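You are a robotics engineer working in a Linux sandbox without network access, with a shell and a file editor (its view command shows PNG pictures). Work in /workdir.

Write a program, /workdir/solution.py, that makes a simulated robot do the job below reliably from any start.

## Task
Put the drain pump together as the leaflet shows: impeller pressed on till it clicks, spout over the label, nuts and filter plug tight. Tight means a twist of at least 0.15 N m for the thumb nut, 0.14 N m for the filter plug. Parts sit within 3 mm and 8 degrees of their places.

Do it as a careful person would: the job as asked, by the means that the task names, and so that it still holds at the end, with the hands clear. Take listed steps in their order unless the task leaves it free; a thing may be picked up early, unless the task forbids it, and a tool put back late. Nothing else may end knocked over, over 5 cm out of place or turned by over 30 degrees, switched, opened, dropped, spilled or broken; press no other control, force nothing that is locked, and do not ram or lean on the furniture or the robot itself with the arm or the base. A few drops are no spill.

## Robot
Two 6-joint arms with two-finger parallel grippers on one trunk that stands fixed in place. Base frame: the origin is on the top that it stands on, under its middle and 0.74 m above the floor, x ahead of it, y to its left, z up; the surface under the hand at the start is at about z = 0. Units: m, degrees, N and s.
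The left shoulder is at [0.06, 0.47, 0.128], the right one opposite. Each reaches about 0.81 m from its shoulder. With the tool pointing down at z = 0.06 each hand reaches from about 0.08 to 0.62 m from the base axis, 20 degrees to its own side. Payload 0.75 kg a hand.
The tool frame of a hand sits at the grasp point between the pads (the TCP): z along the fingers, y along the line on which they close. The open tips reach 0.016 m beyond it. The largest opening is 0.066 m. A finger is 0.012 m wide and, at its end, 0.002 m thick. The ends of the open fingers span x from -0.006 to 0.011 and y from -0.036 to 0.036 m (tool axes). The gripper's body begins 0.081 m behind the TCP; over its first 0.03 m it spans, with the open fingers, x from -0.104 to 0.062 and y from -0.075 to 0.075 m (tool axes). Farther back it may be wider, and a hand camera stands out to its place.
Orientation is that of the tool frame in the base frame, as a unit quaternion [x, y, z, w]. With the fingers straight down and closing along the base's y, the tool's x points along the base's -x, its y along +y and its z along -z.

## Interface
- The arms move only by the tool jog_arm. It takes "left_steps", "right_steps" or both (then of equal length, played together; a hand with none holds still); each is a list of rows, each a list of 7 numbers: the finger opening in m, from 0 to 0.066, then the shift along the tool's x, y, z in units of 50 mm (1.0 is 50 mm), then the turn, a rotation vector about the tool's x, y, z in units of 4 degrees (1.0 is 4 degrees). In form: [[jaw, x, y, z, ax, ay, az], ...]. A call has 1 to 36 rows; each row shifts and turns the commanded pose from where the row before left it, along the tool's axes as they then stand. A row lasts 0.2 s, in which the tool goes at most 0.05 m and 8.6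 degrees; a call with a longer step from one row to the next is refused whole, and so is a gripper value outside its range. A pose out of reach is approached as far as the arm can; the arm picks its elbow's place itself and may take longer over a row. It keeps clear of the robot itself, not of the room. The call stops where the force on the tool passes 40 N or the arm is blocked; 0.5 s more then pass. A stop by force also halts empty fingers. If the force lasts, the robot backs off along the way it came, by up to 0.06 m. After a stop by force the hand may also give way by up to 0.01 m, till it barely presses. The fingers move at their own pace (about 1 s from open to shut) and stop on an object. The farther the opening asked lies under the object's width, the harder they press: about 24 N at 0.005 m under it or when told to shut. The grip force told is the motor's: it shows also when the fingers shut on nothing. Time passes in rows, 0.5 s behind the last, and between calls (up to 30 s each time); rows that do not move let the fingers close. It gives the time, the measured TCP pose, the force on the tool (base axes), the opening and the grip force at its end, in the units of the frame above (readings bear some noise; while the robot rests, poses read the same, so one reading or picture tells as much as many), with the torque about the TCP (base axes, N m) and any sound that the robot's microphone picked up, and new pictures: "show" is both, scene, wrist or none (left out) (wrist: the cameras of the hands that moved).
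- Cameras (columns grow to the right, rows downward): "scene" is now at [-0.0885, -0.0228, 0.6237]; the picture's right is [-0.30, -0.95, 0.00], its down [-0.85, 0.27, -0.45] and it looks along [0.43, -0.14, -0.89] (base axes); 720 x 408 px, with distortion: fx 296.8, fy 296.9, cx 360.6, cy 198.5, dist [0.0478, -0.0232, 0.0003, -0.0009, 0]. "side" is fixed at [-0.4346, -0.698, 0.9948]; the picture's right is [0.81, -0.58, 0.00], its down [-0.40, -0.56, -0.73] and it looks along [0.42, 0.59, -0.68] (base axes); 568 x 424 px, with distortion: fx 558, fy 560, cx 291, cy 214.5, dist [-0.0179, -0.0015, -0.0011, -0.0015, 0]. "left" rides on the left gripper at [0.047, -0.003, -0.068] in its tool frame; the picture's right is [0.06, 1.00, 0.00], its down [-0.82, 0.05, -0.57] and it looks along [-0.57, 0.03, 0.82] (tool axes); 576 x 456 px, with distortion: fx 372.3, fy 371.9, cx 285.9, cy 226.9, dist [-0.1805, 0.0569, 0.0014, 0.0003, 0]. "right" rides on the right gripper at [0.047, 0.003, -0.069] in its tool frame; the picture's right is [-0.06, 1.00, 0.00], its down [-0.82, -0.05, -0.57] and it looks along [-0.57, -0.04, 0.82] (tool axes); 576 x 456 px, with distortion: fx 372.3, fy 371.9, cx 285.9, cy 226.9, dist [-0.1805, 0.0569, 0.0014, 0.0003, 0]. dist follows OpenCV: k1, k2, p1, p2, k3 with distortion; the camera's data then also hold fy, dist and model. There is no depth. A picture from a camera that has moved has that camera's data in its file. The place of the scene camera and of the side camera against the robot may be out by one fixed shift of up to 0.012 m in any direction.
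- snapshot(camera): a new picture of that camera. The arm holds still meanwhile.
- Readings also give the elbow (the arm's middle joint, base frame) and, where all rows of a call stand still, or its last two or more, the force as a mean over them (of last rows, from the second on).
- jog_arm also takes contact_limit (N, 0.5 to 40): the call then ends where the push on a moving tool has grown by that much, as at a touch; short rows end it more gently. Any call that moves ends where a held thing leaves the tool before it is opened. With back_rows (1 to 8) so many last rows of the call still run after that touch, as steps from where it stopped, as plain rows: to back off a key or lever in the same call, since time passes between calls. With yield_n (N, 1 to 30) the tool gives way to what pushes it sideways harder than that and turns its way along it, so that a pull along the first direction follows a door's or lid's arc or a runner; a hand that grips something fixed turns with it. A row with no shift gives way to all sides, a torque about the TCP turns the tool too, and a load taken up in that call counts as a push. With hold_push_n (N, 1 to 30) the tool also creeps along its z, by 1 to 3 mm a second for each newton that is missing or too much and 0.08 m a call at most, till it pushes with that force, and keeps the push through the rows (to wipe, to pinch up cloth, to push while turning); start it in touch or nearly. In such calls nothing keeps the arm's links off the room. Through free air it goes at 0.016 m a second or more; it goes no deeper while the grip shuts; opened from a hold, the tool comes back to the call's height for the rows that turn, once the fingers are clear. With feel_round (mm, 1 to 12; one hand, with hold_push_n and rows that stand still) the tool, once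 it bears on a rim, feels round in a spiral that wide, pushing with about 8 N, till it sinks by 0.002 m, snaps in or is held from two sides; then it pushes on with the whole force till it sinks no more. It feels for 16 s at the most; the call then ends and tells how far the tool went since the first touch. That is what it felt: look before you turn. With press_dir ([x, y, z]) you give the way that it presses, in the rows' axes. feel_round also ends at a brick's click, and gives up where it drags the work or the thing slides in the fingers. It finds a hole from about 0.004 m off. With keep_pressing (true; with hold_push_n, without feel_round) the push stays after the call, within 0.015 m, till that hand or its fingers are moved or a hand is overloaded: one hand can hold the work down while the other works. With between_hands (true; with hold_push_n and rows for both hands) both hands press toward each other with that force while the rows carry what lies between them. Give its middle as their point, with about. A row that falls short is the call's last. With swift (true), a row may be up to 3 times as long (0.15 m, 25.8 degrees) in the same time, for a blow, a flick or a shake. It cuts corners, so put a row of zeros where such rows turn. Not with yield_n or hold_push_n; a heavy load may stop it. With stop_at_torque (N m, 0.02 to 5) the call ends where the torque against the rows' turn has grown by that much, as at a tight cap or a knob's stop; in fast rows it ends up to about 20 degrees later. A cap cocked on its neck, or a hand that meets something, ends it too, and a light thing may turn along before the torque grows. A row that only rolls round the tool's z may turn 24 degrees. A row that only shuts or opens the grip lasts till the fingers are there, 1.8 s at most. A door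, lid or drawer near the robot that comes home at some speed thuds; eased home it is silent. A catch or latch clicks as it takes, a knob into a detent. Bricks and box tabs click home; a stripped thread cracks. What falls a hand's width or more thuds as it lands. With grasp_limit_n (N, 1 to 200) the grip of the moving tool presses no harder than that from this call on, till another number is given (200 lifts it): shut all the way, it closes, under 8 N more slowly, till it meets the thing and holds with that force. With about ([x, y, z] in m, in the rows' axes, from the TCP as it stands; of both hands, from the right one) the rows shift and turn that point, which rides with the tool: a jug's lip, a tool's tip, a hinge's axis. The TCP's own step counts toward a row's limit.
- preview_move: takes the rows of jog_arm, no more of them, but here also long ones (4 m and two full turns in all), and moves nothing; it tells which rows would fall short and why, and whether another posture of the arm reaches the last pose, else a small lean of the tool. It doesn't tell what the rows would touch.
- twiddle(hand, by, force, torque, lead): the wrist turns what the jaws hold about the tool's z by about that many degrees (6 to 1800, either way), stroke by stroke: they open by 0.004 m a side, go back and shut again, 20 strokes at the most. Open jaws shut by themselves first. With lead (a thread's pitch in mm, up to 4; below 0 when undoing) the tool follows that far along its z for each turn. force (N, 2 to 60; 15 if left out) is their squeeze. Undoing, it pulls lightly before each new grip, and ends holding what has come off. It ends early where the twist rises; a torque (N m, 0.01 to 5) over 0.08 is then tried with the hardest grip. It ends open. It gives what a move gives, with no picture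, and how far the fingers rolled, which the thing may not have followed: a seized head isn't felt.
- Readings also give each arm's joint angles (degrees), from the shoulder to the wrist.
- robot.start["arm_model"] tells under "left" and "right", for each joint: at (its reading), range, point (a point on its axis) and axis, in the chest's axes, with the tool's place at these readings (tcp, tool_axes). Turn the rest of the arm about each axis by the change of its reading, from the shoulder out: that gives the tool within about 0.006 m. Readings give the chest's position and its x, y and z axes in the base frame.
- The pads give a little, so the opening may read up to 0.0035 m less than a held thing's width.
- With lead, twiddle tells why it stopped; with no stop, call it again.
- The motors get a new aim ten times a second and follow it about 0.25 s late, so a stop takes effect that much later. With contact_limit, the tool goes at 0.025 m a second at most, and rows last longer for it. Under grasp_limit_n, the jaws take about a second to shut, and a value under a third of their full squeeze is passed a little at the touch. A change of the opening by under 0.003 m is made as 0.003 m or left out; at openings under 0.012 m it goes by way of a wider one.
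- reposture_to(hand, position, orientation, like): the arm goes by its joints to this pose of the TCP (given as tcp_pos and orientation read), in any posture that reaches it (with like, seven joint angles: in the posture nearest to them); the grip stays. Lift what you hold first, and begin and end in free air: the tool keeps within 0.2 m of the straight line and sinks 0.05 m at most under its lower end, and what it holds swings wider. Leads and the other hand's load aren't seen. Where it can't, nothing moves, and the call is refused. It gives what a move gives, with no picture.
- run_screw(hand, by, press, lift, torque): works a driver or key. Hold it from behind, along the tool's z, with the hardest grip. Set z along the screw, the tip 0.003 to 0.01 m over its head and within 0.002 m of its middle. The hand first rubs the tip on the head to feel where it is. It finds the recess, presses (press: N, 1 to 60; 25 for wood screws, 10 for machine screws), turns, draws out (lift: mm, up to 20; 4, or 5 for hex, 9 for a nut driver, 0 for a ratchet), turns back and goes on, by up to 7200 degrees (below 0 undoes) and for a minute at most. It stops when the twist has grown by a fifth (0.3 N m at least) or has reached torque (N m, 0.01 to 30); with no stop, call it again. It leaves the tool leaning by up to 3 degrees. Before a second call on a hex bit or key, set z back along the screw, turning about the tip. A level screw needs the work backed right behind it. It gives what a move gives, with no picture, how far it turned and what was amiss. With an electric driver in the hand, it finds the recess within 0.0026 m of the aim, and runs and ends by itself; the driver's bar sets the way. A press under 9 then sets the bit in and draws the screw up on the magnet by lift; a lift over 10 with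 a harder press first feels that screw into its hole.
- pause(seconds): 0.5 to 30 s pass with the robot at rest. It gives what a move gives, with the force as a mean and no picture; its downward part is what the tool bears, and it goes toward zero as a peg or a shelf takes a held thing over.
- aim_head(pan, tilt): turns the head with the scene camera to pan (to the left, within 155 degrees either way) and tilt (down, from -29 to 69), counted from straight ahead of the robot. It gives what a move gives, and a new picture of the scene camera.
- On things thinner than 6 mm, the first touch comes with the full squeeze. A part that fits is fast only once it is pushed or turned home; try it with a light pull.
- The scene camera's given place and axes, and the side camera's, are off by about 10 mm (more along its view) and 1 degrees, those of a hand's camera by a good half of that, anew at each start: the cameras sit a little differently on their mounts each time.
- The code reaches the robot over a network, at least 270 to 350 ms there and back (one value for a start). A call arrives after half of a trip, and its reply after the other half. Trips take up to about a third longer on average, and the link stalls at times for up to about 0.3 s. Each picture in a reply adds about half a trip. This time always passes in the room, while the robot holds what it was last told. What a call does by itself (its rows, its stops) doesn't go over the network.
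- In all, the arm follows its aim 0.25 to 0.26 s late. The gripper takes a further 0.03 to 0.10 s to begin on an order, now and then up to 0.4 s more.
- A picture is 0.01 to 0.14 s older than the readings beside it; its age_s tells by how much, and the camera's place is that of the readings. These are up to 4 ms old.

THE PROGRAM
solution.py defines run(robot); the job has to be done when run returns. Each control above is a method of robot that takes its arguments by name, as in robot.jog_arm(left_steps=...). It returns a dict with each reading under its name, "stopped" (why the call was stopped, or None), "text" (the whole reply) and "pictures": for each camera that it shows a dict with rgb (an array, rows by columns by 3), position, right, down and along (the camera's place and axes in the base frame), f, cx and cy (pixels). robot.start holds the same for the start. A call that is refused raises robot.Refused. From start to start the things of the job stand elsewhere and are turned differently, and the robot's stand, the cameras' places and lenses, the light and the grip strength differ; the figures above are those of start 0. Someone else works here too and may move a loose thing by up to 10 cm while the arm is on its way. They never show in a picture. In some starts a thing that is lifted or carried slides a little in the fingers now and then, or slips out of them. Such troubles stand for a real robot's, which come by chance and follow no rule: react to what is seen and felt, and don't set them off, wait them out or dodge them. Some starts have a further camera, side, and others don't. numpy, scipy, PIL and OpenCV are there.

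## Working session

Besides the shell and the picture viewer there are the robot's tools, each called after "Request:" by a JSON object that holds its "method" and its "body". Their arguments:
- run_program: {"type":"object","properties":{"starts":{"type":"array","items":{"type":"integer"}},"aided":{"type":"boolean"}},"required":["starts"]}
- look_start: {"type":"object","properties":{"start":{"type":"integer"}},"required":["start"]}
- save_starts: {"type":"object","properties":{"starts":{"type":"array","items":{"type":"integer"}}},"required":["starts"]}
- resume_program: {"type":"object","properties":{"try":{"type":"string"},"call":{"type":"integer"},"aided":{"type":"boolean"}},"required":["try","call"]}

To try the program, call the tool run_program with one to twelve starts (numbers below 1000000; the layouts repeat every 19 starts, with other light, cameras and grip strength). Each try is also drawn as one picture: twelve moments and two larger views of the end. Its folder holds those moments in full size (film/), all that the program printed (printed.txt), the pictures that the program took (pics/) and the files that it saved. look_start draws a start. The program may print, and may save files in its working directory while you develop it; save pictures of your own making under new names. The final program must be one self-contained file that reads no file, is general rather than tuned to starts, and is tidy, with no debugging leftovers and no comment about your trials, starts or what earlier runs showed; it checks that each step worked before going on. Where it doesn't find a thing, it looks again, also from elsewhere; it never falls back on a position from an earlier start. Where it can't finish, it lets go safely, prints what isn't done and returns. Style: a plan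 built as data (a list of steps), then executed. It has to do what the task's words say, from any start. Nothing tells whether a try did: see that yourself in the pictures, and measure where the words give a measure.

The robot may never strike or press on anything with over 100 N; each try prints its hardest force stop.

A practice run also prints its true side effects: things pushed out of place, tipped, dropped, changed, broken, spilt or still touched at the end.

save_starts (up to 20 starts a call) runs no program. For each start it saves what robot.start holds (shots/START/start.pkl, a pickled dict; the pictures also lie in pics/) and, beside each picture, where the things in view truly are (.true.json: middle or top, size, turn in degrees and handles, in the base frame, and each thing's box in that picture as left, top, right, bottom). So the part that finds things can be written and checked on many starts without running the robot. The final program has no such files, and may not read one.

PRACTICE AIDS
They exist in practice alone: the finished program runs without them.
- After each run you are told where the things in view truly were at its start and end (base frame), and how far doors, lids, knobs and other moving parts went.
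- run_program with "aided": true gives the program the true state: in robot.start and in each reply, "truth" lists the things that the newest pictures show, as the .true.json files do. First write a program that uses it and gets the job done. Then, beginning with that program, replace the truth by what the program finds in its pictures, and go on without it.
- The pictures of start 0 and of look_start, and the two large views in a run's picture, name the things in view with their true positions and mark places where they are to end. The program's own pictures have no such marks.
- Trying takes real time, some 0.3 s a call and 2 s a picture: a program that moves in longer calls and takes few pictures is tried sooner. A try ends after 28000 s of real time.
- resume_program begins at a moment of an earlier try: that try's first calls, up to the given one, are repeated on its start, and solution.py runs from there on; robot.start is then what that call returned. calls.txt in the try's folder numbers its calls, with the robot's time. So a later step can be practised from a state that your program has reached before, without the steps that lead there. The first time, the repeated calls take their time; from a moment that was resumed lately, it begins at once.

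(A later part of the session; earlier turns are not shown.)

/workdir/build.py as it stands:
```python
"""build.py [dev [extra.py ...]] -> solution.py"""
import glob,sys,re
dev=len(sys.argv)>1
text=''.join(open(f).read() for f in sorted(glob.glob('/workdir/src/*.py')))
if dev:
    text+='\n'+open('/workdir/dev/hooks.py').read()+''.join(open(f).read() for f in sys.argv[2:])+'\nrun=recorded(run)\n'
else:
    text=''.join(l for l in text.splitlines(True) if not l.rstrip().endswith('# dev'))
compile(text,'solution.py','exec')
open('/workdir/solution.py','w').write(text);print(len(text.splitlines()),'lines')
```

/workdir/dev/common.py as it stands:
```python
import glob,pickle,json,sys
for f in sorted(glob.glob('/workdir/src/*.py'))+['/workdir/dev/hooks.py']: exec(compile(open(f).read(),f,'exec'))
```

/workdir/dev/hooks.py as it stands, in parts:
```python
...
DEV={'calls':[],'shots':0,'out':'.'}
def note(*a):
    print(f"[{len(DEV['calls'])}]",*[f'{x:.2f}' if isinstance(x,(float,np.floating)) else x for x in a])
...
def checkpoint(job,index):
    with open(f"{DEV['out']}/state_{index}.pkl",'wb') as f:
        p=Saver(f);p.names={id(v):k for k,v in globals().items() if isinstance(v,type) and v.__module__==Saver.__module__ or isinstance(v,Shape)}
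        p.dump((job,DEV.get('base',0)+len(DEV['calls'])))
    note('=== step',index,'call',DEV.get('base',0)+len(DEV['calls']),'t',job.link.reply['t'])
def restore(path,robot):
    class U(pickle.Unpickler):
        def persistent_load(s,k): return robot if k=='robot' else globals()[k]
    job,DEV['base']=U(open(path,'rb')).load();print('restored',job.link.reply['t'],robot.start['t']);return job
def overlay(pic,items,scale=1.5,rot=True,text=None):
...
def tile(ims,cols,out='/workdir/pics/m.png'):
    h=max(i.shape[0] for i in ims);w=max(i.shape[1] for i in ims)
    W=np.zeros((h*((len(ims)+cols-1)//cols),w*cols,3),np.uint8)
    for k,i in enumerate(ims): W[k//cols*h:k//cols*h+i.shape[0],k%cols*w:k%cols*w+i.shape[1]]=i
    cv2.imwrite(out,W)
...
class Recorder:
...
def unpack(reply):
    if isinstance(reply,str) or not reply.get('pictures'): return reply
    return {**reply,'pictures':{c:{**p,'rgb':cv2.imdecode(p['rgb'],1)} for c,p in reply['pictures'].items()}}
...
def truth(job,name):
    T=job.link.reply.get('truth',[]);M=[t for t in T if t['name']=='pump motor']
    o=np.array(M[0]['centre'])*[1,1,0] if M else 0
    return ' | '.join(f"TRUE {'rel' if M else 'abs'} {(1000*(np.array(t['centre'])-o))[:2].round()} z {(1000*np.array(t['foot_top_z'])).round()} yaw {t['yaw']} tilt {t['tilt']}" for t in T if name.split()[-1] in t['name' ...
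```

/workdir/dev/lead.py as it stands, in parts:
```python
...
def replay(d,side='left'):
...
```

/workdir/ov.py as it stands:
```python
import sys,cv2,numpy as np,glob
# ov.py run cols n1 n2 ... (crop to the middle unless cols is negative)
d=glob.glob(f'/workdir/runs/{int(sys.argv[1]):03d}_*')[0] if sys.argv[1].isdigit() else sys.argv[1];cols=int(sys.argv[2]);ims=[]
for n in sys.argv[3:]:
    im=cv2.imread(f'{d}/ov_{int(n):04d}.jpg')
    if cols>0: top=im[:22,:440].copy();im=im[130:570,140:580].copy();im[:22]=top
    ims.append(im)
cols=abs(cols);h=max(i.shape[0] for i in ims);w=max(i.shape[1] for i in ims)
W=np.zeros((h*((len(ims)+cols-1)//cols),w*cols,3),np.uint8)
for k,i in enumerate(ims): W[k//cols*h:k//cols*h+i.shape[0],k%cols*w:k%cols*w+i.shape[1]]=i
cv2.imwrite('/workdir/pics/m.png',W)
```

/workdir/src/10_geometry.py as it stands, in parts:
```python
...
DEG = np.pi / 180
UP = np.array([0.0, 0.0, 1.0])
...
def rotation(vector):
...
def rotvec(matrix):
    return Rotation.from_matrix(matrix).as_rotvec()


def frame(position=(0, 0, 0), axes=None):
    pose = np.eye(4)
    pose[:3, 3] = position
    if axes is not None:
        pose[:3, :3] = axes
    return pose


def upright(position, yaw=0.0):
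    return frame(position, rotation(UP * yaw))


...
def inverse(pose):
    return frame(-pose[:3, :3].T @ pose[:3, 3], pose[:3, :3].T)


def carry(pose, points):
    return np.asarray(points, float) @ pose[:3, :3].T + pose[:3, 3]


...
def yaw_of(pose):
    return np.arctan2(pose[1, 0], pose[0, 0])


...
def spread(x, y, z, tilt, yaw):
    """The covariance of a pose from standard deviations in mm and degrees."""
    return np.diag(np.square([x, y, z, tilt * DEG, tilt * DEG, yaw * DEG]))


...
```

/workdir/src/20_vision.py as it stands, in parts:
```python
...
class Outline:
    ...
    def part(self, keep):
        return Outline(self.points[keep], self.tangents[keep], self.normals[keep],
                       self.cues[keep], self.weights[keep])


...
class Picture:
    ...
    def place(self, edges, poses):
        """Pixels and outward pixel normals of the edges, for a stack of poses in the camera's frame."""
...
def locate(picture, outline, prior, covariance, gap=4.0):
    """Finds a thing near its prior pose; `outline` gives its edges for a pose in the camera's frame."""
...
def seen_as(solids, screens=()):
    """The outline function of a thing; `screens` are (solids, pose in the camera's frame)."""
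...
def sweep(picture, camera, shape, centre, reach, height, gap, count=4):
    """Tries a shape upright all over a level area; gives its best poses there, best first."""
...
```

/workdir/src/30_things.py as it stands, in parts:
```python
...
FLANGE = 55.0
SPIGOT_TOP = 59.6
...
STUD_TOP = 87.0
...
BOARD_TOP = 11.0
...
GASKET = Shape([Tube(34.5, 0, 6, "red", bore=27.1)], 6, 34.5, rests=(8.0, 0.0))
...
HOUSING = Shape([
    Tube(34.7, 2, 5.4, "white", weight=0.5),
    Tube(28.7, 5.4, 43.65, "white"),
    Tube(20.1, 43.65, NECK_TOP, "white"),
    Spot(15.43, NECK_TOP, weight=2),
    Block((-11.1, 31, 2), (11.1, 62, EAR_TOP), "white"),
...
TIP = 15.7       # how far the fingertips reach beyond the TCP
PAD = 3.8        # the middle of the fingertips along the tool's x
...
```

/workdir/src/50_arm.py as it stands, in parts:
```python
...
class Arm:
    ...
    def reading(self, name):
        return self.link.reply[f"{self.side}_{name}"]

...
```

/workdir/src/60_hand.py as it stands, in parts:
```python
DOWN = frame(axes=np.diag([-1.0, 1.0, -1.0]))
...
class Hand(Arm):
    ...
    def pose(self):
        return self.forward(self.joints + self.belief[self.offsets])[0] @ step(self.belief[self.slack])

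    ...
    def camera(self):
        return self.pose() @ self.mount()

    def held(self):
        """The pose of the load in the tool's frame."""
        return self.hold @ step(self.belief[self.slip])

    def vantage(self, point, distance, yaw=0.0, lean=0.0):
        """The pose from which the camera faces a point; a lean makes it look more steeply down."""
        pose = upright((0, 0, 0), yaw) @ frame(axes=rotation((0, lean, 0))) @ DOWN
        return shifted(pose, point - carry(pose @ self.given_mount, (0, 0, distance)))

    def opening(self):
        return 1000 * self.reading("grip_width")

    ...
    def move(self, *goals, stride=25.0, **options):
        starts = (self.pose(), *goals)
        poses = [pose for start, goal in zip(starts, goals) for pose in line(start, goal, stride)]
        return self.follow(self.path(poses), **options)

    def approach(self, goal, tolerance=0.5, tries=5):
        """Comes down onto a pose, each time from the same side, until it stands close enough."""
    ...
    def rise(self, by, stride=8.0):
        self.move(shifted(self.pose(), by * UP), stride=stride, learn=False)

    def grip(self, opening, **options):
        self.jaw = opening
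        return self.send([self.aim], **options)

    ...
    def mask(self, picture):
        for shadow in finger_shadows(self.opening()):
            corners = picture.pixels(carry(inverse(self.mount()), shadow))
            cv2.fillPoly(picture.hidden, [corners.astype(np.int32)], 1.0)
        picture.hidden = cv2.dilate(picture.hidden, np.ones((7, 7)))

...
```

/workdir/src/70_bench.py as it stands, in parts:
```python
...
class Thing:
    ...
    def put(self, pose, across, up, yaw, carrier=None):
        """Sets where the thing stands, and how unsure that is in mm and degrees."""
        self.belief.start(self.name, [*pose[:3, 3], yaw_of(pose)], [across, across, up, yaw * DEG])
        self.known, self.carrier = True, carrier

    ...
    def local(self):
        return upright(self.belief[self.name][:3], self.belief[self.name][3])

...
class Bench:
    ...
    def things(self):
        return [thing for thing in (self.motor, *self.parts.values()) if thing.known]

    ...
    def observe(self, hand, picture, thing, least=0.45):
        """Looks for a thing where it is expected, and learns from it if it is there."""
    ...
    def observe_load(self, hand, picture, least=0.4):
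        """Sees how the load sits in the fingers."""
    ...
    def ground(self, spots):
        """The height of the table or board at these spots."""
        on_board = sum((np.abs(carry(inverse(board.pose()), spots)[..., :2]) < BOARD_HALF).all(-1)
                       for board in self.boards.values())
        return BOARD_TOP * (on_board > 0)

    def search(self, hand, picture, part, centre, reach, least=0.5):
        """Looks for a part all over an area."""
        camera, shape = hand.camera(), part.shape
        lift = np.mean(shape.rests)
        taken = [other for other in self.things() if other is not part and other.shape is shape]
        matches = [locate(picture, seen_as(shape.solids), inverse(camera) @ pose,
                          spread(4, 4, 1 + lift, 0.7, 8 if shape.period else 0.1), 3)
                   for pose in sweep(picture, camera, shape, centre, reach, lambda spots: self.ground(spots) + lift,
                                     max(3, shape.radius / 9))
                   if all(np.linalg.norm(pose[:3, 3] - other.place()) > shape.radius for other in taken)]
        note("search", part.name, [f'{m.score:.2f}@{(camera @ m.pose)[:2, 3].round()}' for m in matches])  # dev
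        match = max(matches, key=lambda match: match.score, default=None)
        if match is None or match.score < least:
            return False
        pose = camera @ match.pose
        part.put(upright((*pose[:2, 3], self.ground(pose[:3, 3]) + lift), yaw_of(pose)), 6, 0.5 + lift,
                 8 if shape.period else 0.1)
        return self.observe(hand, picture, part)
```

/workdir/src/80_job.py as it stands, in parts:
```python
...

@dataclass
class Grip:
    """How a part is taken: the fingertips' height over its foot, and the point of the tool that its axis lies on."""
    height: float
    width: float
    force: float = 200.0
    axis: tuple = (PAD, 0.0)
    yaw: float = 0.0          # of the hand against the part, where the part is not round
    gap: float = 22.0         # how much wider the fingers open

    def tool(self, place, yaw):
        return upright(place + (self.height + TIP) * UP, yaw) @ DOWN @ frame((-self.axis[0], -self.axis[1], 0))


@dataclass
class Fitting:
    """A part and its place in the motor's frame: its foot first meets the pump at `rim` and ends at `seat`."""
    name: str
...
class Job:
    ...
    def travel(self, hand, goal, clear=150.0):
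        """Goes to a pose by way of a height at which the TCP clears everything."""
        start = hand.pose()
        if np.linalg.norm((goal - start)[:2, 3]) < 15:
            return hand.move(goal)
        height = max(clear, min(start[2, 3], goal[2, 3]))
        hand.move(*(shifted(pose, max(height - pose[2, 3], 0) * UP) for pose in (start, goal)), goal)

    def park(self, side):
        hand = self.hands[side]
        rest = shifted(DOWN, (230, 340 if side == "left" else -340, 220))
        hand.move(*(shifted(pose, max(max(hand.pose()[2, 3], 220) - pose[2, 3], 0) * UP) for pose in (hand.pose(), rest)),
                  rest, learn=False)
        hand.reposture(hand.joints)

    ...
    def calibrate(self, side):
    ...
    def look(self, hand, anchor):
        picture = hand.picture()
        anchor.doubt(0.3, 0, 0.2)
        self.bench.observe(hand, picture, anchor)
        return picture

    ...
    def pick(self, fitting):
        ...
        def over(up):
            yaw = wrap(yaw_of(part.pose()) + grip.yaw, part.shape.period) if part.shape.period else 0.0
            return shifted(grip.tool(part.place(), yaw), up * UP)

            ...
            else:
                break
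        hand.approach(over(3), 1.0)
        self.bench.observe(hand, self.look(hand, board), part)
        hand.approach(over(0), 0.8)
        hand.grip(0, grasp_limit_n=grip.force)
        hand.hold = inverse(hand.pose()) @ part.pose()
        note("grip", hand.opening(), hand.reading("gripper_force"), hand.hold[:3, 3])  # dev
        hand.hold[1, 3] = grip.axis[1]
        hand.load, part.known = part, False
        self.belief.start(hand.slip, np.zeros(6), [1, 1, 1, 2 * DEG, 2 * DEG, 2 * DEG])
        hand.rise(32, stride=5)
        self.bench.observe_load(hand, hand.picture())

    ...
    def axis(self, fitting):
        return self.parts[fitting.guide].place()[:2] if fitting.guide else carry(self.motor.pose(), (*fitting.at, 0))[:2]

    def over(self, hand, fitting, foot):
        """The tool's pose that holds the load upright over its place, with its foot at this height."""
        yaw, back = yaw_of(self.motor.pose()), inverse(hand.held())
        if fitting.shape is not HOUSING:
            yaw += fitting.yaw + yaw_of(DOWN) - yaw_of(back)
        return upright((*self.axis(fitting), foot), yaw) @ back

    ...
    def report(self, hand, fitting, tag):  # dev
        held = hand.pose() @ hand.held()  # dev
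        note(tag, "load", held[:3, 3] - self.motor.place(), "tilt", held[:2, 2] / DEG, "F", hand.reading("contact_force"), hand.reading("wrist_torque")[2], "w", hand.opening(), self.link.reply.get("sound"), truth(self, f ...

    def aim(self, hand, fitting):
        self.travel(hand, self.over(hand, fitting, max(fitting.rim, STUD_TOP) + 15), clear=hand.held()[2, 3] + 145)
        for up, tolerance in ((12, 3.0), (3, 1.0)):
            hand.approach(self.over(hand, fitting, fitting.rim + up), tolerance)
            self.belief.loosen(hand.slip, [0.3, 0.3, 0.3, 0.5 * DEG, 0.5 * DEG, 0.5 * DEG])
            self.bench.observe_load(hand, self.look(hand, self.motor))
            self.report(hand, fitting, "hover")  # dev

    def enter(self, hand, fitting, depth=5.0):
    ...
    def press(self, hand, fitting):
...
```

Request:
{"method": "resume_program", "body": {"try": "014_start7", "call": 197, "aided": true}}

```text
start 7: the program ran to its end; ended at 415 s after 67 calls; force stops 0; side effects: none; picture: runs/015_start7/film.png
truly, at the start (base frame, m): pump motor middle [0.193, 0.0, 0.044], turned -96.0 degrees; rotor middle [0.23, 0.15, 0.041], turned -90.0 degrees; bearing plate middle [0.13, 0.26, 0.018], turned -90.0 degrees; shaft seal middle [0.13, 0.2, 0.016], turned -90.0 degrees; gasket ring middle [0.23, 0.245, 0.022], turned -90.0 degrees; pump housing middle [0.244, -0.261, 0.044], turned -86.0 degrees; impeller middle [0.13, 0.14, 0.018], turned -90.0 degrees; thumb nut middle [0.141, -0.248, 0.019], turned 4.0 degrees; thumb nut middle [0.145, -0.303, 0.019], turned 4.0 degrees; filter plug middle [0.141, -0.183, 0.036], turned 4.0 degrees; pump leaflet middle [0.407, 0.34, 0.133], turned -90.0 degrees; rotor board middle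 [0.18, 0.2, 0.012], turned -90.0 degrees; housing board middle [0.195, -0.235, 0.021], turned -86.0 degrees
truly, at the end (base frame, m): pump motor middle [0.193, 0.0, 0.044], turned -96.0 degrees; bearing plate middle [0.193, 0.001, 0.063], turned -100.0 degrees; shaft seal middle [0.193, 0.0, 0.074], turned -96.0 degrees; gasket ring middle [0.23, 0.245, 0.022], turned -90.0 degrees; pump housing middle [0.244, -0.261, 0.044], turned -86.0 degrees; impeller middle [0.194, 0.0, 0.086], turned -141.0 degrees; thumb nut middle [0.141, -0.248, 0.019], turned 4.0 degrees; thumb nut middle [0.145, -0.303, 0.019], turned 4.0 degrees; filter plug middle [0.141, -0.183, 0.036], turned 4.0 degrees; rotor board middle [0.18, 0.2, 0.012], turned -90.0 degrees; housing board middle [0.195, -0.235, 0.021], turned -86.0 degrees; pump leaflet middle [0.407, 0.34, 0.133], turned -90.0 degrees
[-0.42  0.8  97.65] tilt [ 0.   -0.23] F [0.0, -1.1, 2.1] -0.01 w 16.00 None TRUE rel [0. 1.] z [ 98. 112.] yaw -141.0 tilt 1
[42] approach 4 [ 0.73  0.07 -0.03]
[44] see motor q 0.72 seen 0.45 d [-0.32 -0.2  -0.11 -0.04  0.05 -0.02] 
[44] held impeller q 0.50 seen 0.59 slip [-0.2   0.02 -0.21  0.24  0.84 -0.33] 
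[44] hover load [ 0.94 -0.22 88.81] tilt [0.28 0.06] F [0.3, 0.3, 2.4] -0.02 w 16.00 None TRUE rel [1. 0.] z [ 89. 104.] yaw -141.0 tilt 1
[44] === step 7 call 241 t 380.80
[54] approach 5 [ 0.32  0.97 -0.8 ]
[54] over load [ 0.34  0.47 87.19] tilt [-0.03  0.11] F [0.4, -0.7, 1.7] -0.02 w 16.00 None TRUE rel [1. 0.] z [ 87. 102.] yaw -141.0 tilt 1
[55] push 0 load [ 0.01 -0.27 84.19] tilt [0.11 0.15] F [0.4, -1.2, 1.3] -0.01 w 16.00 None TRUE rel [0. 0.] z [84. 99.] yaw -141.0 tilt 1
[] ["left joints allow a turn about the tool's z of", "right joints allow a turn about the tool's z of", 'left_mean force', 'right_mean force']
[56] push 0 load [-0.2  -0.11 79.53] tilt [0.1  0.14] F [0.5, -1.3, 2.7] -0.04 w 16.00 None TRUE rel [0. 0.] z [79. 94.] yaw -141.0 tilt 1
[] ["left joints allow a turn about the tool's z of", "right joints allow a turn about the tool's z of", 'left_mean force', 'right_mean force']
[57] push 3 load [ 0.3  -0.16 79.05] tilt [-0.21  0.05] F [-1.7, 5.9, 4.7] -0.02 w 16.00 None TRUE rel [0. 0.] z [79. 94.] yaw -141.0 tilt 1
[] ["left joints allow a turn about the tool's z of", "right joints allow a turn about the tool's z of", 'left_mean force', 'right_mean force']
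[58] push 6 load [ 0.28 -0.27 79.01] tilt [0.09 0.1 ] F [-1.8, 6.0, 10.8] 0.04 w 16.00 None TRUE rel [1. 0.] z [79. 94.] yaw -141.0 tilt 1
[] ["left joints allow a turn about the tool's z of", "right joints allow a turn about the tool's z of", 'left_mean force', 'right_mean force']
[59] push 9 load [ 0.31 -0.36 78.68] tilt [-0.23  0.23] F [-0.1, 1.5, 17.2] -0.07 w 16.00 None TRUE rel [1. 0.] z [79. 93.] yaw -141.0 tilt 1
[] ["left joints allow a turn about the tool's z of", "right joints allow a turn about the tool's z of", 'left_mean force', 'right_mean force']
[61] see motor q 0.65 seen 0.45 d [-0.02  0.    0.16 -0.    0.03  0.  ] 
[61] held impeller q 0.56 seen 0.59 slip [-0.16  0.02 -0.3   0.13  0.91 -0.46] 
[67] see motor q 0.74 seen 0.61 d [-0.05  0.16 -0.28  0.04  0.04  0.07] 
[67] see impeller q 0.64 seen 1.00 d [ 0.56  0.26  0.77 -0.08  0.09 -0.12] 
[67] placed [ 0.5  -0.19 78.83] TRUE rel [1. 0.] z [79. 93.] yaw -141.0 tilt 0
[67] === step 8 call 264 t 414.00
```

```bash
cd /workdir && cat > dev/e5.py <<'E'

def run(robot):
    job=restore('/workdir/runs/015_start7/state_8.pkl',robot);h=job.hands['left'];part=job.parts['impeller']
    yaw=yaw_of(job.motor.pose());g=Grip(0,0)
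    at=lambda z:g.tool(np.r_[job.motor.place()[:2],z],yaw)
    tip=lambda:carry(h.pose(),(PAD,0,TIP))-job.motor.place()
    h.jaw=5;h.move(at(108));h.approach(at(97),0.8);note(tip(),h.opening())
    job.bench.observe(h,job.look(h,job.motor),part)
    h.move(at(91),stride=1.5,learn=False)
    for push in (3,6,9,12,15,18,21,24,27,30):
        r=h.move(at(tip()[2]-1),stride=1.5,learn=False,push=push);note(push,tip(),h.reading('contact_force'),r['stopped'],r.get('sound'),[l for l in r['text'].splitlines() if not l.startswith(('left','right','chest','head','t:'))],truth(job,'impeller'))
        if h.reading('contact_force')[2]>32 or r['stopped']: break
    job.look(h,job.motor);h.rise(30);h.grip(66);job.bench.observe(h,job.look(h,job.motor),part);note(part.place(),truth(job,'impeller'),truth(job,'seal'),truth(job,'rotor'))
    checkpoint(job,9)
E
python3 build.py dev dev/e5.py
```

```text
1237 lines
```

Request:
{"method": "resume_program", "body": {"try": "015_start7", "call": 264, "aided": true}}

```text
start 7: the program ran to its end; ended at 456 s after 30 calls; force stops 0; side effects: none; picture: runs/016_start7/film.png
truly, at the start (base frame, m): pump motor middle [0.193, 0.0, 0.044], turned -96.0 degrees; rotor middle [0.23, 0.15, 0.041], turned -90.0 degrees; bearing plate middle [0.13, 0.26, 0.018], turned -90.0 degrees; shaft seal middle [0.13, 0.2, 0.016], turned -90.0 degrees; gasket ring middle [0.23, 0.245, 0.022], turned -90.0 degrees; pump housing middle [0.244, -0.261, 0.044], turned -86.0 degrees; impeller middle [0.13, 0.14, 0.018], turned -90.0 degrees; thumb nut middle [0.141, -0.248, 0.019], turned 4.0 degrees; thumb nut middle [0.145, -0.303, 0.019], turned 4.0 degrees; filter plug middle [0.141, -0.183, 0.036], turned 4.0 degrees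; pump leaflet middle [0.407, 0.34, 0.133], turned -90.0 degrees; rotor board middle [0.18, 0.2, 0.012], turned -90.0 degrees; housing board middle [0.195, -0.235, 0.021], turned -86.0 degrees
truly, at the end (base frame, m): pump motor middle [0.193, 0.0, 0.044], turned -96.0 degrees; bearing plate middle [0.193, 0.001, 0.063], turned -100.0 degrees; shaft seal middle [0.193, 0.001, 0.074], turned -96.0 degrees; gasket ring middle [0.23, 0.245, 0.022], turned -90.0 degrees; pump housing middle [0.244, -0.261, 0.044], turned -86.0 degrees; impeller middle [0.193, 0.0, 0.085], turned -141.0 degrees; thumb nut middle [0.141, -0.248, 0.019], turned 4.0 degrees; thumb nut middle [0.145, -0.303, 0.019], turned 4.0 degrees; filter plug middle [0.141, -0.183, 0.036], turned 4.0 degrees; rotor board middle [0.18, 0.2, 0.012], turned -90.0 degrees; housing board middle [0.195, -0.235, 0.021], turned -86.0 degrees; pump leaflet middle [0.407, 0.34, 0.133], turned -90.0 degrees
restored 414.0 414.3
[11] approach 5 [ 0.26 -0.7  -0.79]
[11] [ 0.23 -0.7  96.2 ] 5.60
[13] see motor q 0.69 seen 0.42 d [-0.09  0.02  0.34 -0.02  0.   -0.03] 
[13] see impeller q 0.60 seen 0.55 d [-0.05 -0.04  0.04 -0.04  0.04  0.08] 
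[15] 3 [-0.44 -0.1  93.4 ] [2.2, -6.0, 2.0] None None [] TRUE rel [0. 0.] z [79. 94.] yaw -141.0 tilt 1
[16] 6 [-0.62  0.16 93.29] [-0.5, 3.4, 5.6] None None [] TRUE rel [0. 1.] z [79. 93.] yaw -141.0 tilt 0
[17] 9 [-0.66  0.06 93.1 ] [-0.6, 2.2, 11.3] None None [] TRUE rel [0. 1.] z [79. 93.] yaw -141.0 tilt 0
[18] 12 [-0.84  0.08 92.92] [0.9, -4.6, 20.7] None None [] TRUE rel [0. 1.] z [79. 93.] yaw -141.0 tilt 0
[19] 15 [-0.9   0.07 93.02] [-1.2, 3.6, 16.4] None None [] TRUE rel [0. 1.] z [79. 93.] yaw -141.0 tilt 0
[20] 18 [-0.85  0.07 93.02] [-1.5, 1.9, 18.9] None None [] TRUE rel [0. 1.] z [79. 93.] yaw -141.0 tilt 0
[21] 21 [-0.87  0.13 92.89] [0.9, 0.5, 21.1] None None [] TRUE rel [0. 1.] z [79. 93.] yaw -141.0 tilt 0
[22] 24 [-0.77 -0.26 91.99] [-0.5, -1.1, 24.6] None None ['heard: snap'] TRUE rel [0. 1.] z [78. 92.] yaw -141.0 tilt 0
[23] 27 [-0.88 -0.22 92.01] [0.6, -1.4, 27.1] None None [] TRUE rel [0. 1.] z [78. 92.] yaw -141.0 tilt 0
[24] 30 [-0.88 -0.22 92.01] [-0.7, -1.1, 28.4] None None [] TRUE rel [0. 1.] z [78. 92.] yaw -141.0 tilt 0
[26] see motor q 0.67 seen 0.42 d [-0.25 -0.23 -0.06 -0.05 -0.01 -0.05] 
[30] see motor q 0.76 seen 0.63 d [ 0.27  0.27 -0.12  0.04 -0.03 -0.01] 
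[30] see impeller q 0.61 seen 1.00 d [-0.58  0.09 -0.37 -0.08 -0.14  0.11] 
[30] [197.75   0.15  78.75] TRUE rel [0. 0.] z [78. 92.] yaw -141.0 tilt 0 TRUE rel [0. 1.] z [69. 78.] yaw -96.0 tilt 0 
[30] === step 9 call 294 t 455.50
```

```bash
cd /workdir
python3 - <<'E'
p='/workdir/src/80_job.py';s=open(p).read()
a=s.index('@dataclass\nclass Grip');b=s.index('@dataclass\nclass Fitting')
s=s[:a]+'''@dataclass
class Grip:
    """How a part is taken."""
    height: float             # of the fingertips over its foot
    width: float
    force: float = 200.0
    gap: float = 16.0         # how much wider the fingers open
    yaw: float = 0.0          # of the hand against the part, where the part is not round
    aside: float = 0.0        # of the fingertips from its axis, along the line on which they close
    lean: float = 0.0         # of the hand to that side

    def tool(self, place, yaw=0.0):
        tips = frame((0, self.aside, self.height), rotation((-self.lean, 0, 0)))
        return upright(place, yaw) @ tips @ DOWN @ frame((-PAD, 0, -TIP))


'''+s[b:]
s=s.replace("hand.hold[1, 3] = grip.axis[1]","hand.hold[1, 3] = inverse(grip.tool((0, 0, 0)))[1, 3]")
open(p,'w').write(s)
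E
cat > dev/e5.py <<'E'

def run(robot):
    job=restore('/workdir/runs/016_start7/state_9.pkl',robot);h=job.hands['left']
    f=Fitting("gasket", GASKET, "left", Grip(2.2, 7.4, 20, aside=30.8, lean=6*DEG), SPIGOT_TOP, FLANGE, yaw=-90*DEG)
    job.pick(f);note(h.held()[:3,3],rotvec(h.held()[:3,:3]@DOWN[:3,:3])/DEG,truth(job,'gasket'))
    job.travel(h, job.over(h, f, 105), clear=165);job.bench.observe_load(h, job.look(h, job.motor));job.report(h,f,'high')
    checkpoint(job,10)
    job.aim(h,f)
    h.approach(job.over(h,f,61.5));job.report(h,f,'over');note(rotvec(h.pose()[:3,:3]@DOWN[:3,:3])/DEG,h.pose()[:3,2])
    h.move(job.over(h,f,56.5),stride=1.5,learn=False);job.report(h,f,'down');job.bench.observe_load(h, job.look(h, job.motor))
    part=h.load;h.grip(12);h.load=None;job.look(h,job.motor);note(truth(job,'gasket'),truth(job,'impeller'))
    part.put(upright((0,0,55)),.7,1.5,.1,job.motor);h.rise(55);h.grip(66)
    job.bench.observe(h,job.look(h,job.motor),part);note(part.local()[:3,3],truth(job,'gasket'),truth(job,'impeller'))
    checkpoint(job,11)
E
python3 build.py dev dev/e5.py
```

```text
1239 lines
```

Request:
{"method": "resume_program", "body": {"try": "016_start7", "call": 294, "aided": true}}

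```text
start 7: the program ran to its end; ended at 552 s after 63 calls; force stops 0; side effects: none; picture: runs/017_start7/film.png
truly, at the start (base frame, m): pump motor middle [0.193, 0.0, 0.044], turned -96.0 degrees; rotor middle [0.23, 0.15, 0.041], turned -90.0 degrees; bearing plate middle [0.13, 0.26, 0.018], turned -90.0 degrees; shaft seal middle [0.13, 0.2, 0.016], turned -90.0 degrees; gasket ring middle [0.23, 0.245, 0.022], turned -90.0 degrees; pump housing middle [0.244, -0.261, 0.044], turned -86.0 degrees; impeller middle [0.13, 0.14, 0.018], turned -90.0 degrees; thumb nut middle [0.141, -0.248, 0.019], turned 4.0 degrees; thumb nut middle [0.145, -0.303, 0.019], turned 4.0 degrees; filter plug middle [0.141, -0.183, 0.036], turned 4.0 degrees; pump leaflet middle [0.407, 0.34, 0.133], turned -90.0 degrees; rotor board middle [0.18, 0.2, 0.012], turned -90.0 degrees; housing board middle [0.195, -0.235, 0.021], turned -86.0 degrees
truly, at the end (base frame, m): pump motor middle [0.193, 0.0, 0.044], turned -96.0 degrees; bearing plate middle [0.192, 0.0, 0.063], turned -101.0 degrees; shaft seal middle [0.193, 0.0, 0.074], turned -100.0 degrees; gasket ring middle [0.194, -0.001, 0.059], turned 174.0 degrees; pump housing middle [0.244, -0.261, 0.044], turned -86.0 degrees; impeller middle [0.193, 0.0, 0.085], turned -145.0 degrees; thumb nut middle [0.141, -0.248, 0.019], turned 4.0 degrees; thumb nut middle [0.145, -0.303, 0.019], turned 4.0 degrees; filter plug middle [0.141, -0.183, 0.036], turned 4.0 degrees; housing board middle [0.195, -0.235, 0.021], turned -86.0 degrees; rotor board middle [0.18, 0.2, 0.012], turned -90.0 degrees; pump leaflet middle [0.407, 0.34, 0.133], turned -90.0 degrees
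MISSED
[9] see gasket q 0.53 seen 0.65 d [-0.44  0.02 -0.19  0.01 -0.06 -0.07] 
[13] approach 2 [ 0.12 -0.37  0.66]
[15] see left board q 0.99 seen 0.10 d [-0.19  0.3  -0.07  0.    0.01  0.02] MISSED
[15] see gasket q 0.54 seen 0.62 d [-0.11  0.11 -0.07 -0.07 -0.02 -0.02] 
[21] approach 3 [-0.   -0.05  0.46]
[22] grip 6.90 22.70 [  2.34 -31.07  19.57]
[25] held gasket q 0.57 seen 0.47 slip [-1.16 -0.19  1.52 -5.32 -0.64  0.58] 
[25] [  3.5  -30.75  18.08] [-0.58 -0.8  -0.73] TRUE rel [ 37. 245.] z [50. 63.] yaw -91.0 tilt 5
[28] see motor q 0.64 seen 0.43 d [-0.03 -1.04 -0.2  -0.16  0.01 -0.12] 
[28] held gasket q 0.56 seen 0.47 slip [-1.15 -0.09  1.6  -5.41 -0.57  0.78] 
[28] high load [ -0.49   0.89 105.84] tilt [ 0.08 -0.27] F [-0.4, -0.5, 1.7] 0.02 w 6.90 None TRUE rel [-1.  0.] z [106. 113.] yaw 174.0 tilt 1
[28] === step 10 call 322 t 501.30
[31] approach 1 [-0.59 -0.26 -0.54]
[33] see motor q 0.65 seen 0.33 d [-0.01  0.06  0.15 -0.18  0.05  0.1 ] 
[33] held gasket q 0.54 seen 0.46 slip [-1.17 -0.03  2.01 -5.58 -0.23  0.96] 
[33] hover load [-0.66 -0.52 71.4 ] tilt [ 0.15 -0.43] F [0.6, -2.4, -1.1] -0.02 w 6.90 None TRUE rel [-1. -1.] z [71. 78.] yaw 174.0 tilt 1
[41] approach 4 [ 0.06 -0.74  0.12]
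[43] see motor q 0.65 seen 0.30 d [-0.03 -0.55  0.17 -0.01  0.04  0.02] 
[43] held gasket q 0.57 seen 0.46 slip [-1.19  0.02  2.07 -5.45 -0.18  0.96] 
[43] hover load [ 0.16 -0.24 62.63] tilt [-0.18  0.06] F [1.8, -1.4, 1.9] -0.02 w 6.90 None TRUE rel [ 0. -1.] z [63. 69.] yaw 174.0 tilt 0
[53] approach 5 [-1.07  0.17  0.3 ]
[53] over load [-1.07  0.16 61.8 ] tilt [0.   0.03] F [0.9, -0.7, 1.6] 0.00 w 6.90 None TRUE rel [-1. -1.] z [62. 69.] yaw 174.0 tilt 0
[53] [ -0.07   0.63 -95.57] [-0.01  0.01 -1.  ]
[54] down load [-0.66 -0.41 59.2 ] tilt [0.01 0.02] F [0.3, 0.1, 12.5] -0.05 w 6.90 None TRUE rel [-1. -1.] z [59. 67.] yaw 174.0 tilt 1
[56] see motor q 0.64 seen 0.33 d [-0.12 -0.06 -0.08 -0.04  0.07  0.02] 
[56] held gasket q 0.65 seen 0.46 slip [-1.22  0.03  2.13 -5.53 -0.05  0.88] 
[59] see motor q 0.61 seen 0.44 d [-0.02  0.04  0.27 -0.08  0.03 -0.03] 
[59] TRUE rel [ 1. -1.] z [56. 62.] yaw 174.0 tilt 0 TRUE rel [-1.  0.] z [78. 93.] yaw -146.0 tilt 1
[63] see motor q 0.69 seen 0.59 d [ 0.6   0.06 -0.32 -0.04 -0.14  0.03] 
[63] see gasket q 0.77 seen 0.78 d [ 0.75 -0.79  0.57 -0.04  0.04 -0.01] 
[63] [ 0.67 -0.73 55.52] TRUE rel [ 1. -1.] z [56. 62.] yaw 174.0 tilt 0 TRUE rel [0. 0.] z [78. 92.] yaw -145.0 tilt 0
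[63] === step 11 call 357 t 551.40
```

```bash
cd /workdir && head -8 runs/017_start7/printed.txt | cut -c1-150; python3 ov.py 17 -2 15 43 59 63
```

```text
restored 455.5 455.8
[3] see left board q 0.93 seen 0.88 d [ 0.84  0.5   0.38  0.1  -0.09  0.04] 
[3] search gasket ['0.81@[235. 244.]', '0.13@[213. 303.]', '0.11@[181. 271.]', '0.09@[271. 196.]']
[3] see gasket q 0.81 seen 1.00 d [ 0.11  0.04  2.35 -0.    0.14  0.03] 
[6] see left board q 0.95 seen 0.17 d [-0.71  1.85 -0.12  0.13  0.01 -0.03] 
[6] see gasket q 0.63 seen 0.65 d [-0.72 -0.97  0.5   0.02 -0.03 -0.03] 
[9] see left board q 0.98 seen 0.11 d [-0.4   0.17 -0.22  0.    0.01  0.05] MISSED
[9] see gasket q 0.53 seen 0.65 d [-0.44  0.02 -0.19  0.01 -0.06 -0.07] 
```

View /workdir/pics/m.png

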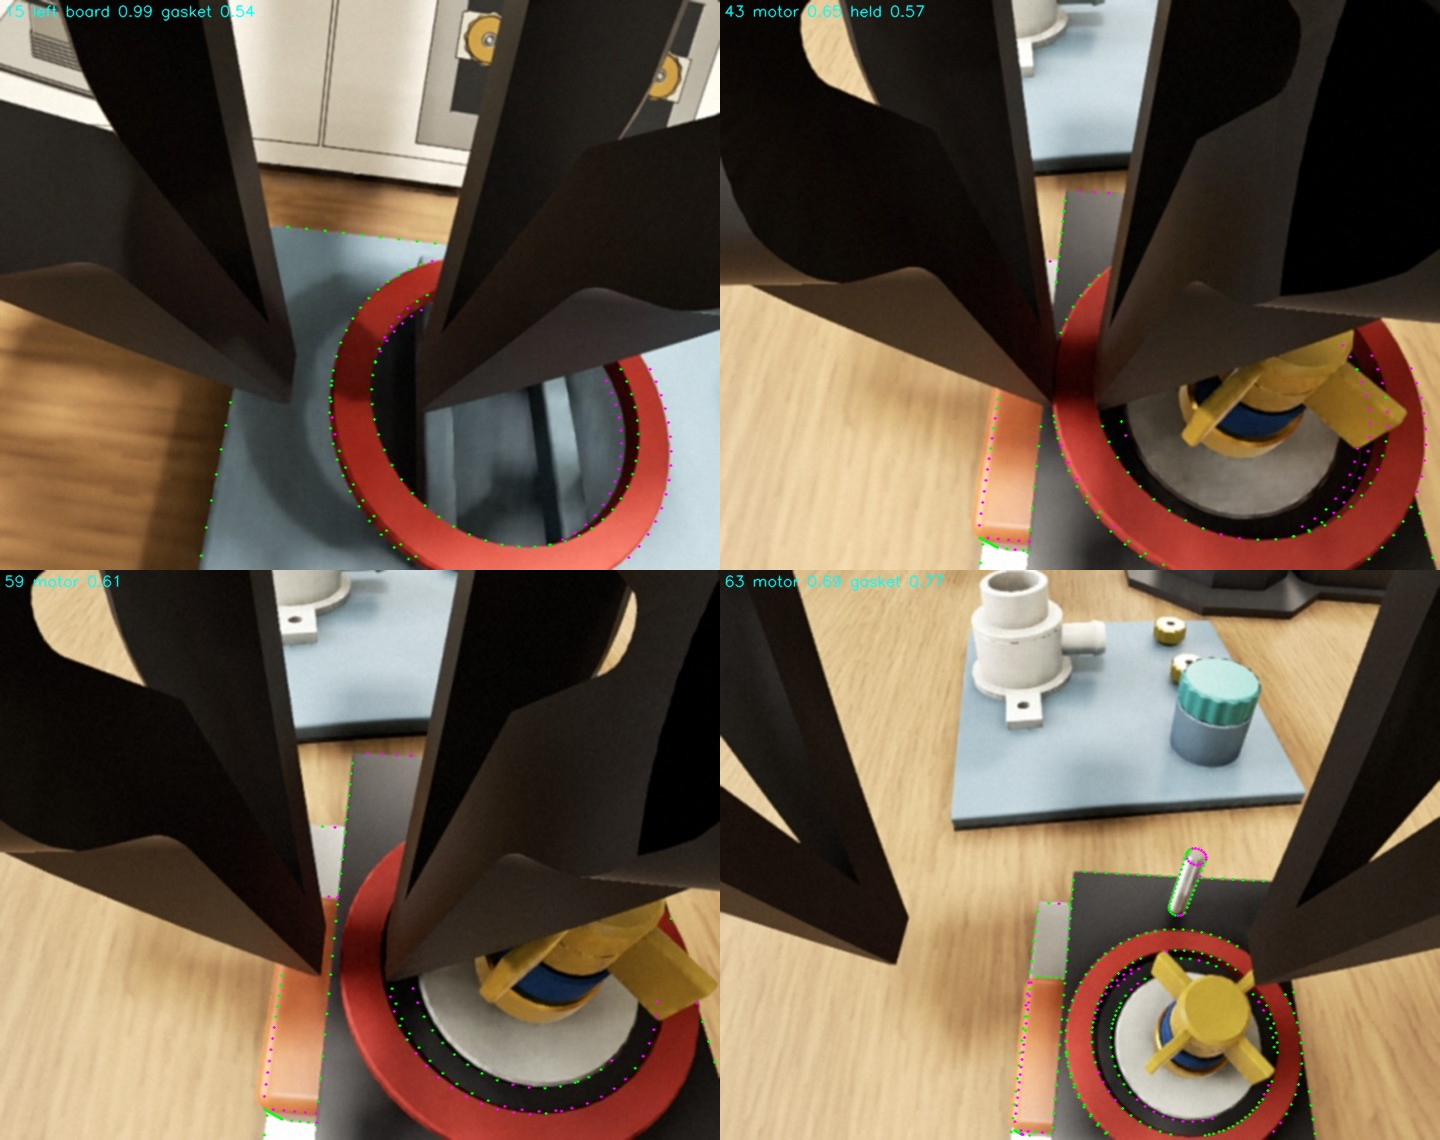

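```bash
cd /workdir
cat > dev/e5.py <<'E'

def run(robot):
    job=restore('/workdir/runs/017_start7/state_11.pkl',robot);job.park('left');h=job.hands['right']
    job.calibrate('right')
    f=Fitting("housing", HOUSING, "right", Grip(49, 40.2, gap=18), STUD_TOP, 62, push=6)
    job.pick(f);note(h.held()[:3,3],rotvec(h.held()[:3,:3]@DOWN[:3,:3])/DEG,truth(job,'housing'))
    job.aim(h,f);checkpoint(job,12)
    job.enter(h,f);job.press(h,f);job.bench.observe_load(h, job.look(h, job.motor));job.report(h,f,'pressed')
    part=h.load;h.grip(52);h.load=None
    part.put(upright((0,0,62)),.7,1.5,1,job.motor);h.rise(40);h.grip(66)
    job.bench.observe(h,job.look(h,job.motor),part);note(part.local()[:3,3],truth(job,'housing'),truth(job,'gasket'))
    checkpoint(job,13)
E
python3 build.py dev dev/e5.py
```

```text
1237 lines
```

Request:
{"method": "resume_program", "body": {"try": "017_start7", "call": 357, "aided": true}}

```text
start 7: the program ran to its end; ended at 581 s after 14 calls; force stops 0; side effects: none; picture: runs/018_start7/film.png
truly, at the start (base frame, m): pump motor middle [0.193, 0.0, 0.044], turned -96.0 degrees; rotor middle [0.23, 0.15, 0.041], turned -90.0 degrees; bearing plate middle [0.13, 0.26, 0.018], turned -90.0 degrees; shaft seal middle [0.13, 0.2, 0.016], turned -90.0 degrees; gasket ring middle [0.23, 0.245, 0.022], turned -90.0 degrees; pump housing middle [0.244, -0.261, 0.044], turned -86.0 degrees; impeller middle [0.13, 0.14, 0.018], turned -90.0 degrees; thumb nut middle [0.141, -0.248, 0.019], turned 4.0 degrees; thumb nut middle [0.145, -0.303, 0.019], turned 4.0 degrees; filter plug middle [0.141, -0.183, 0.036], turned 4.0 degrees; pump leaflet middle [0.407, 0.34, 0.133], turned -90.0 degrees; rotor board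 middle [0.18, 0.2, 0.012], turned -90.0 degrees; housing board middle [0.195, -0.235, 0.021], turned -86.0 degrees
truly, at the end (base frame, m): pump motor middle [0.193, 0.0, 0.044], turned -96.0 degrees; bearing plate middle [0.192, 0.0, 0.063], turned -101.0 degrees; shaft seal middle [0.193, 0.0, 0.074], turned -100.0 degrees; gasket ring middle [0.194, -0.001, 0.059], turned 174.0 degrees; pump housing middle [0.244, -0.261, 0.044], turned -86.0 degrees; impeller middle [0.193, 0.0, 0.085], turned -145.0 degrees; thumb nut middle [0.141, -0.248, 0.019], turned 4.0 degrees; thumb nut middle [0.145, -0.303, 0.019], turned 4.0 degrees; filter plug middle [0.141, -0.183, 0.036], turned 4.0 degrees; housing board middle [0.195, -0.235, 0.021], turned -86.0 degrees; pump leaflet middle [0.407, 0.34, 0.133], turned -90.0 degrees; rotor board middle [0.18, 0.2, 0.012], turned -90.0 degrees
restored 551.4 551.7
[5] fingers right 0.94 [ 3.51 -5.21  4.32]
[5] see motor q 0.81 seen 1.00 d [ 5.47  9.53 -3.48  0.89 -3.94  0.98] 
[8] fingers right 0.93 [ 3.48 -5.19  4.31]
[8] see motor q 0.71 seen 1.00 d [-0.21 -0.15  0.06 -0.26 -0.23 -0.13] 
[11] fingers right 0.93 [ 3.47 -5.22  4.3 ]
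[11] see motor q 0.81 seen 0.95 d [0.62 0.71 0.95 0.02 0.01 0.01] 
[14] see right board q 0.87 seen 0.86 d [-8.84 11.66  1.11 -0.1  -0.07 -0.1 ] 
[14] search housing ['0.44@[ 251. -261.]', '0.22@[ 125. -248.]', '0.18@[ 131. -203.]', '0.23@[ 179. -341.]']
Traceback (most recent call last):
  File "solution.py", line 1216, in run
    try: fn(Recorder(robot))
         ~~^^^^^^^^^^^^^^^^^
  File "solution.py", line 1229, in run
    job.pick(f);note(h.held()[:3,3],rotvec(h.held()[:3,:3]@DOWN[:3,:3])/DEG,truth(job,'housing'))
    ~~~~~~~~^^^
  File "solution.py", line 1045, in pick
    self.find(hand, part)
    ~~~~~~~~~^^^^^^^^^^^^
  File "solution.py", line 1030, in find
    raise Trouble(f"the {part.name} is not in sight")
<run_path>.Trouble: the housing is not in sight
```

```bash
cd /workdir && cut -c1-190 runs/018_start7/printed.txt | sed 's/ \+/ /g' | head -34
```

```text
restored 551.4 551.7
[5] fingers right 0.94 [ 3.51 -5.21 4.32]
[5] see motor q 0.81 seen 1.00 d [ 5.47 9.53 -3.48 0.89 -3.94 0.98] 
[8] fingers right 0.93 [ 3.48 -5.19 4.31]
[8] see motor q 0.71 seen 1.00 d [-0.21 -0.15 0.06 -0.26 -0.23 -0.13] 
[11] fingers right 0.93 [ 3.47 -5.22 4.3 ]
[11] see motor q 0.81 seen 0.95 d [0.62 0.71 0.95 0.02 0.01 0.01] 
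[14] see right board q 0.87 seen 0.86 d [-8.84 11.66 1.11 -0.1 -0.07 -0.1 ] 
[14] search housing ['0.44@[ 251. -261.]', '0.22@[ 125. -248.]', '0.18@[ 131. -203.]', '0.23@[ 179. -341.]']
Traceback (most recent call last):
 File "solution.py", line 1216, in run
 try: fn(Recorder(robot))
 ~~^^^^^^^^^^^^^^^^^
 File "solution.py", line 1229, in run
 job.pick(f);note(h.held()[:3,3],rotvec(h.held()[:3,:3]@DOWN[:3,:3])/DEG,truth(job,'housing'))
 ~~~~~~~~^^^
 File "solution.py", line 1045, in pick
 self.find(hand, part)
 ~~~~~~~~~^^^^^^^^^^^^
 File "solution.py", line 1030, in find
 raise Trouble(f"the {part.name} is not in sight")
<run_path>.Trouble: the housing is not in sight
```

```bash
cd /workdir && cat > dev/replay.py <<'E'
exec(open('/workdir/dev/common.py').read())
import glob,sys
DEV['out']='/tmp/rp';os.makedirs('/tmp/rp',exist_ok=True)
class Done(BaseException): pass
class Fake:
    class Refused(Exception): pass
    def __init__(s,n,stop=10**9):
        s.dir=glob.glob(f'/workdir/runs/{n:03d}_*')[0];s.start,s.calls=pickle.load(open(s.dir+'/rec.pkl','rb'));s.start=unpack(s.start);s.i=0;s.stop=stop
    def __getattr__(s,name):
        if name.startswith('__'): raise AttributeError(name)
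        def call(**k):
            if s.i>=min(s.stop,len(s.calls)): raise Done()
            n,_,r=s.calls[s.i];s.i+=1
            assert n==name,(s.i,n,name)
            if isinstance(r,str): raise s.Refused(r)
            return unpack(r)
        return call
def job_at(n,state,call):
    """the job as saved at a checkpoint, with the readings and picture of a later call of run n"""
    f=Fake(n);job=restore(state,Recorder(f))
    for _,_,r in f.calls[:call]:
        if not isinstance(r,str):
            job.link.reply={**job.link.reply,**r}
            for l in job.link.listeners: l()
    data=unpack(f.calls[call-1][2])['pictures'];cam=list(data)[0];p=Picture(data[cam])
    if cam in job.hands: job.hands[cam].mask(p)
    return job,p
E
cat > dev/t1.py <<'E'
exec(open('/workdir/dev/replay.py').read())
job=restore('/workdir/runs/017_start7/state_11.pkl',Recorder(Fake(18)));job.park('left');h=job.hands['right'];job.calibrate('right')
board=job.bench.boards['right'];job.travel(h,h.vantage(board.place()+BOARD_TOP*UP,270,0,15*DEG));p=job.look(h,board)
cam=h.camera();t=time.time();ims=[]
poses=sweep(p,cam,HOUSING,board.place(),140,lambda s:11,7);print(time.time()-t)
for pose in poses[:1]+[upright((250,-261,11),4*DEG)]:
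    m=locate(p,seen_as(HOUSING.solids),inverse(cam)@pose,spread(4,4,1,.7,8),3);print(pose[:3,3],yaw_of(pose)/DEG,m.score,m.quality,(cam@m.pose)[:3,3],yaw_of(cam@m.pose)/DEG)
    ims.append(overlay(p,[(seen_as(HOUSING.solids)(m.pose),m.pose)],1.25))
tile(ims,2)
E
python3 dev/t1.py | tail -3
```

```text
4.415800094604492
[ 247.38 -258.53   11.  ] -82.88415722169822 0.4384983751805145 0.4446080594897435 [ 251.26 -261.17   11.95] -79.50670339940152
[ 250. -261.   11.] 4.0 0.7383530238445355 0.7389513395116902 [ 251.38 -261.1    11.33] 3.603670577483769
```

View /workdir/pics/m.png

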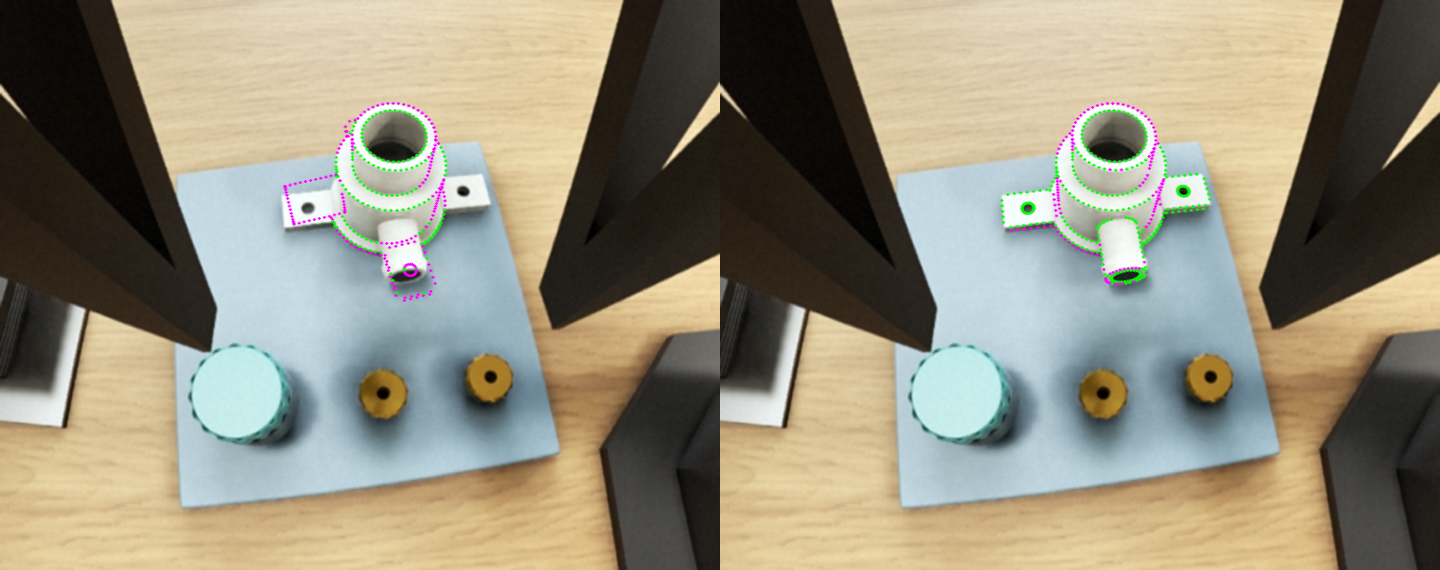

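```bash
cd /workdir && python3 - <<'E'
p='/workdir/src/70_bench.py';s=open(p).read()
a=s.index('    def search(')
s=s[:a]+'''    def search(self, hand, picture, part, centre, reach, least=0.5):
        """Looks for a part all over an area."""
        camera, shape = hand.camera(), part.shape
        lift, turn = np.mean(shape.rests), 8 if shape.period else 0.1

        def best(poses):
            matches = [locate(picture, seen_as(shape.solids), inverse(camera) @ pose, spread(4, 4, 1 + lift, 0.7, turn), 3)
                       for pose in poses]
            note("search", part.name, [f'{m.score:.2f}@{(camera @ m.pose)[:2, 3].round()}' for m in matches][:4])  # dev
            match = max(matches, key=lambda match: match.score)
            pose = camera @ match.pose
            return match.score, np.array([*pose[:2, 3], self.ground(pose[:3, 3]) + lift]), yaw_of(pose)

        taken = [other for other in self.things() if other is not part and other.shape is shape]
        poses = [pose for pose in sweep(picture, camera, shape, centre, reach, lambda spots: self.ground(spots) + lift,
                                        max(3, shape.radius / 9))
                 if all(np.linalg.norm((pose[:3, 3] - other.place())[:2]) > shape.radius for other in taken)]
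        if not poses:
            return False
        score, place, yaw = best(poses)
        if shape.period:
            score, place, yaw = best(upright(place, yaw + by) for by in np.arange(0, shape.period, 30 * DEG))
        if score < least:
            return False
        part.put(upright(place, yaw), 6, 0.5 + lift, turn)
        part.known = self.observe(hand, picture, part)
        return part.known
'''
open(p,'w').write(s)
E
python3 build.py dev dev/e5.py
```

```text
1246 lines
```

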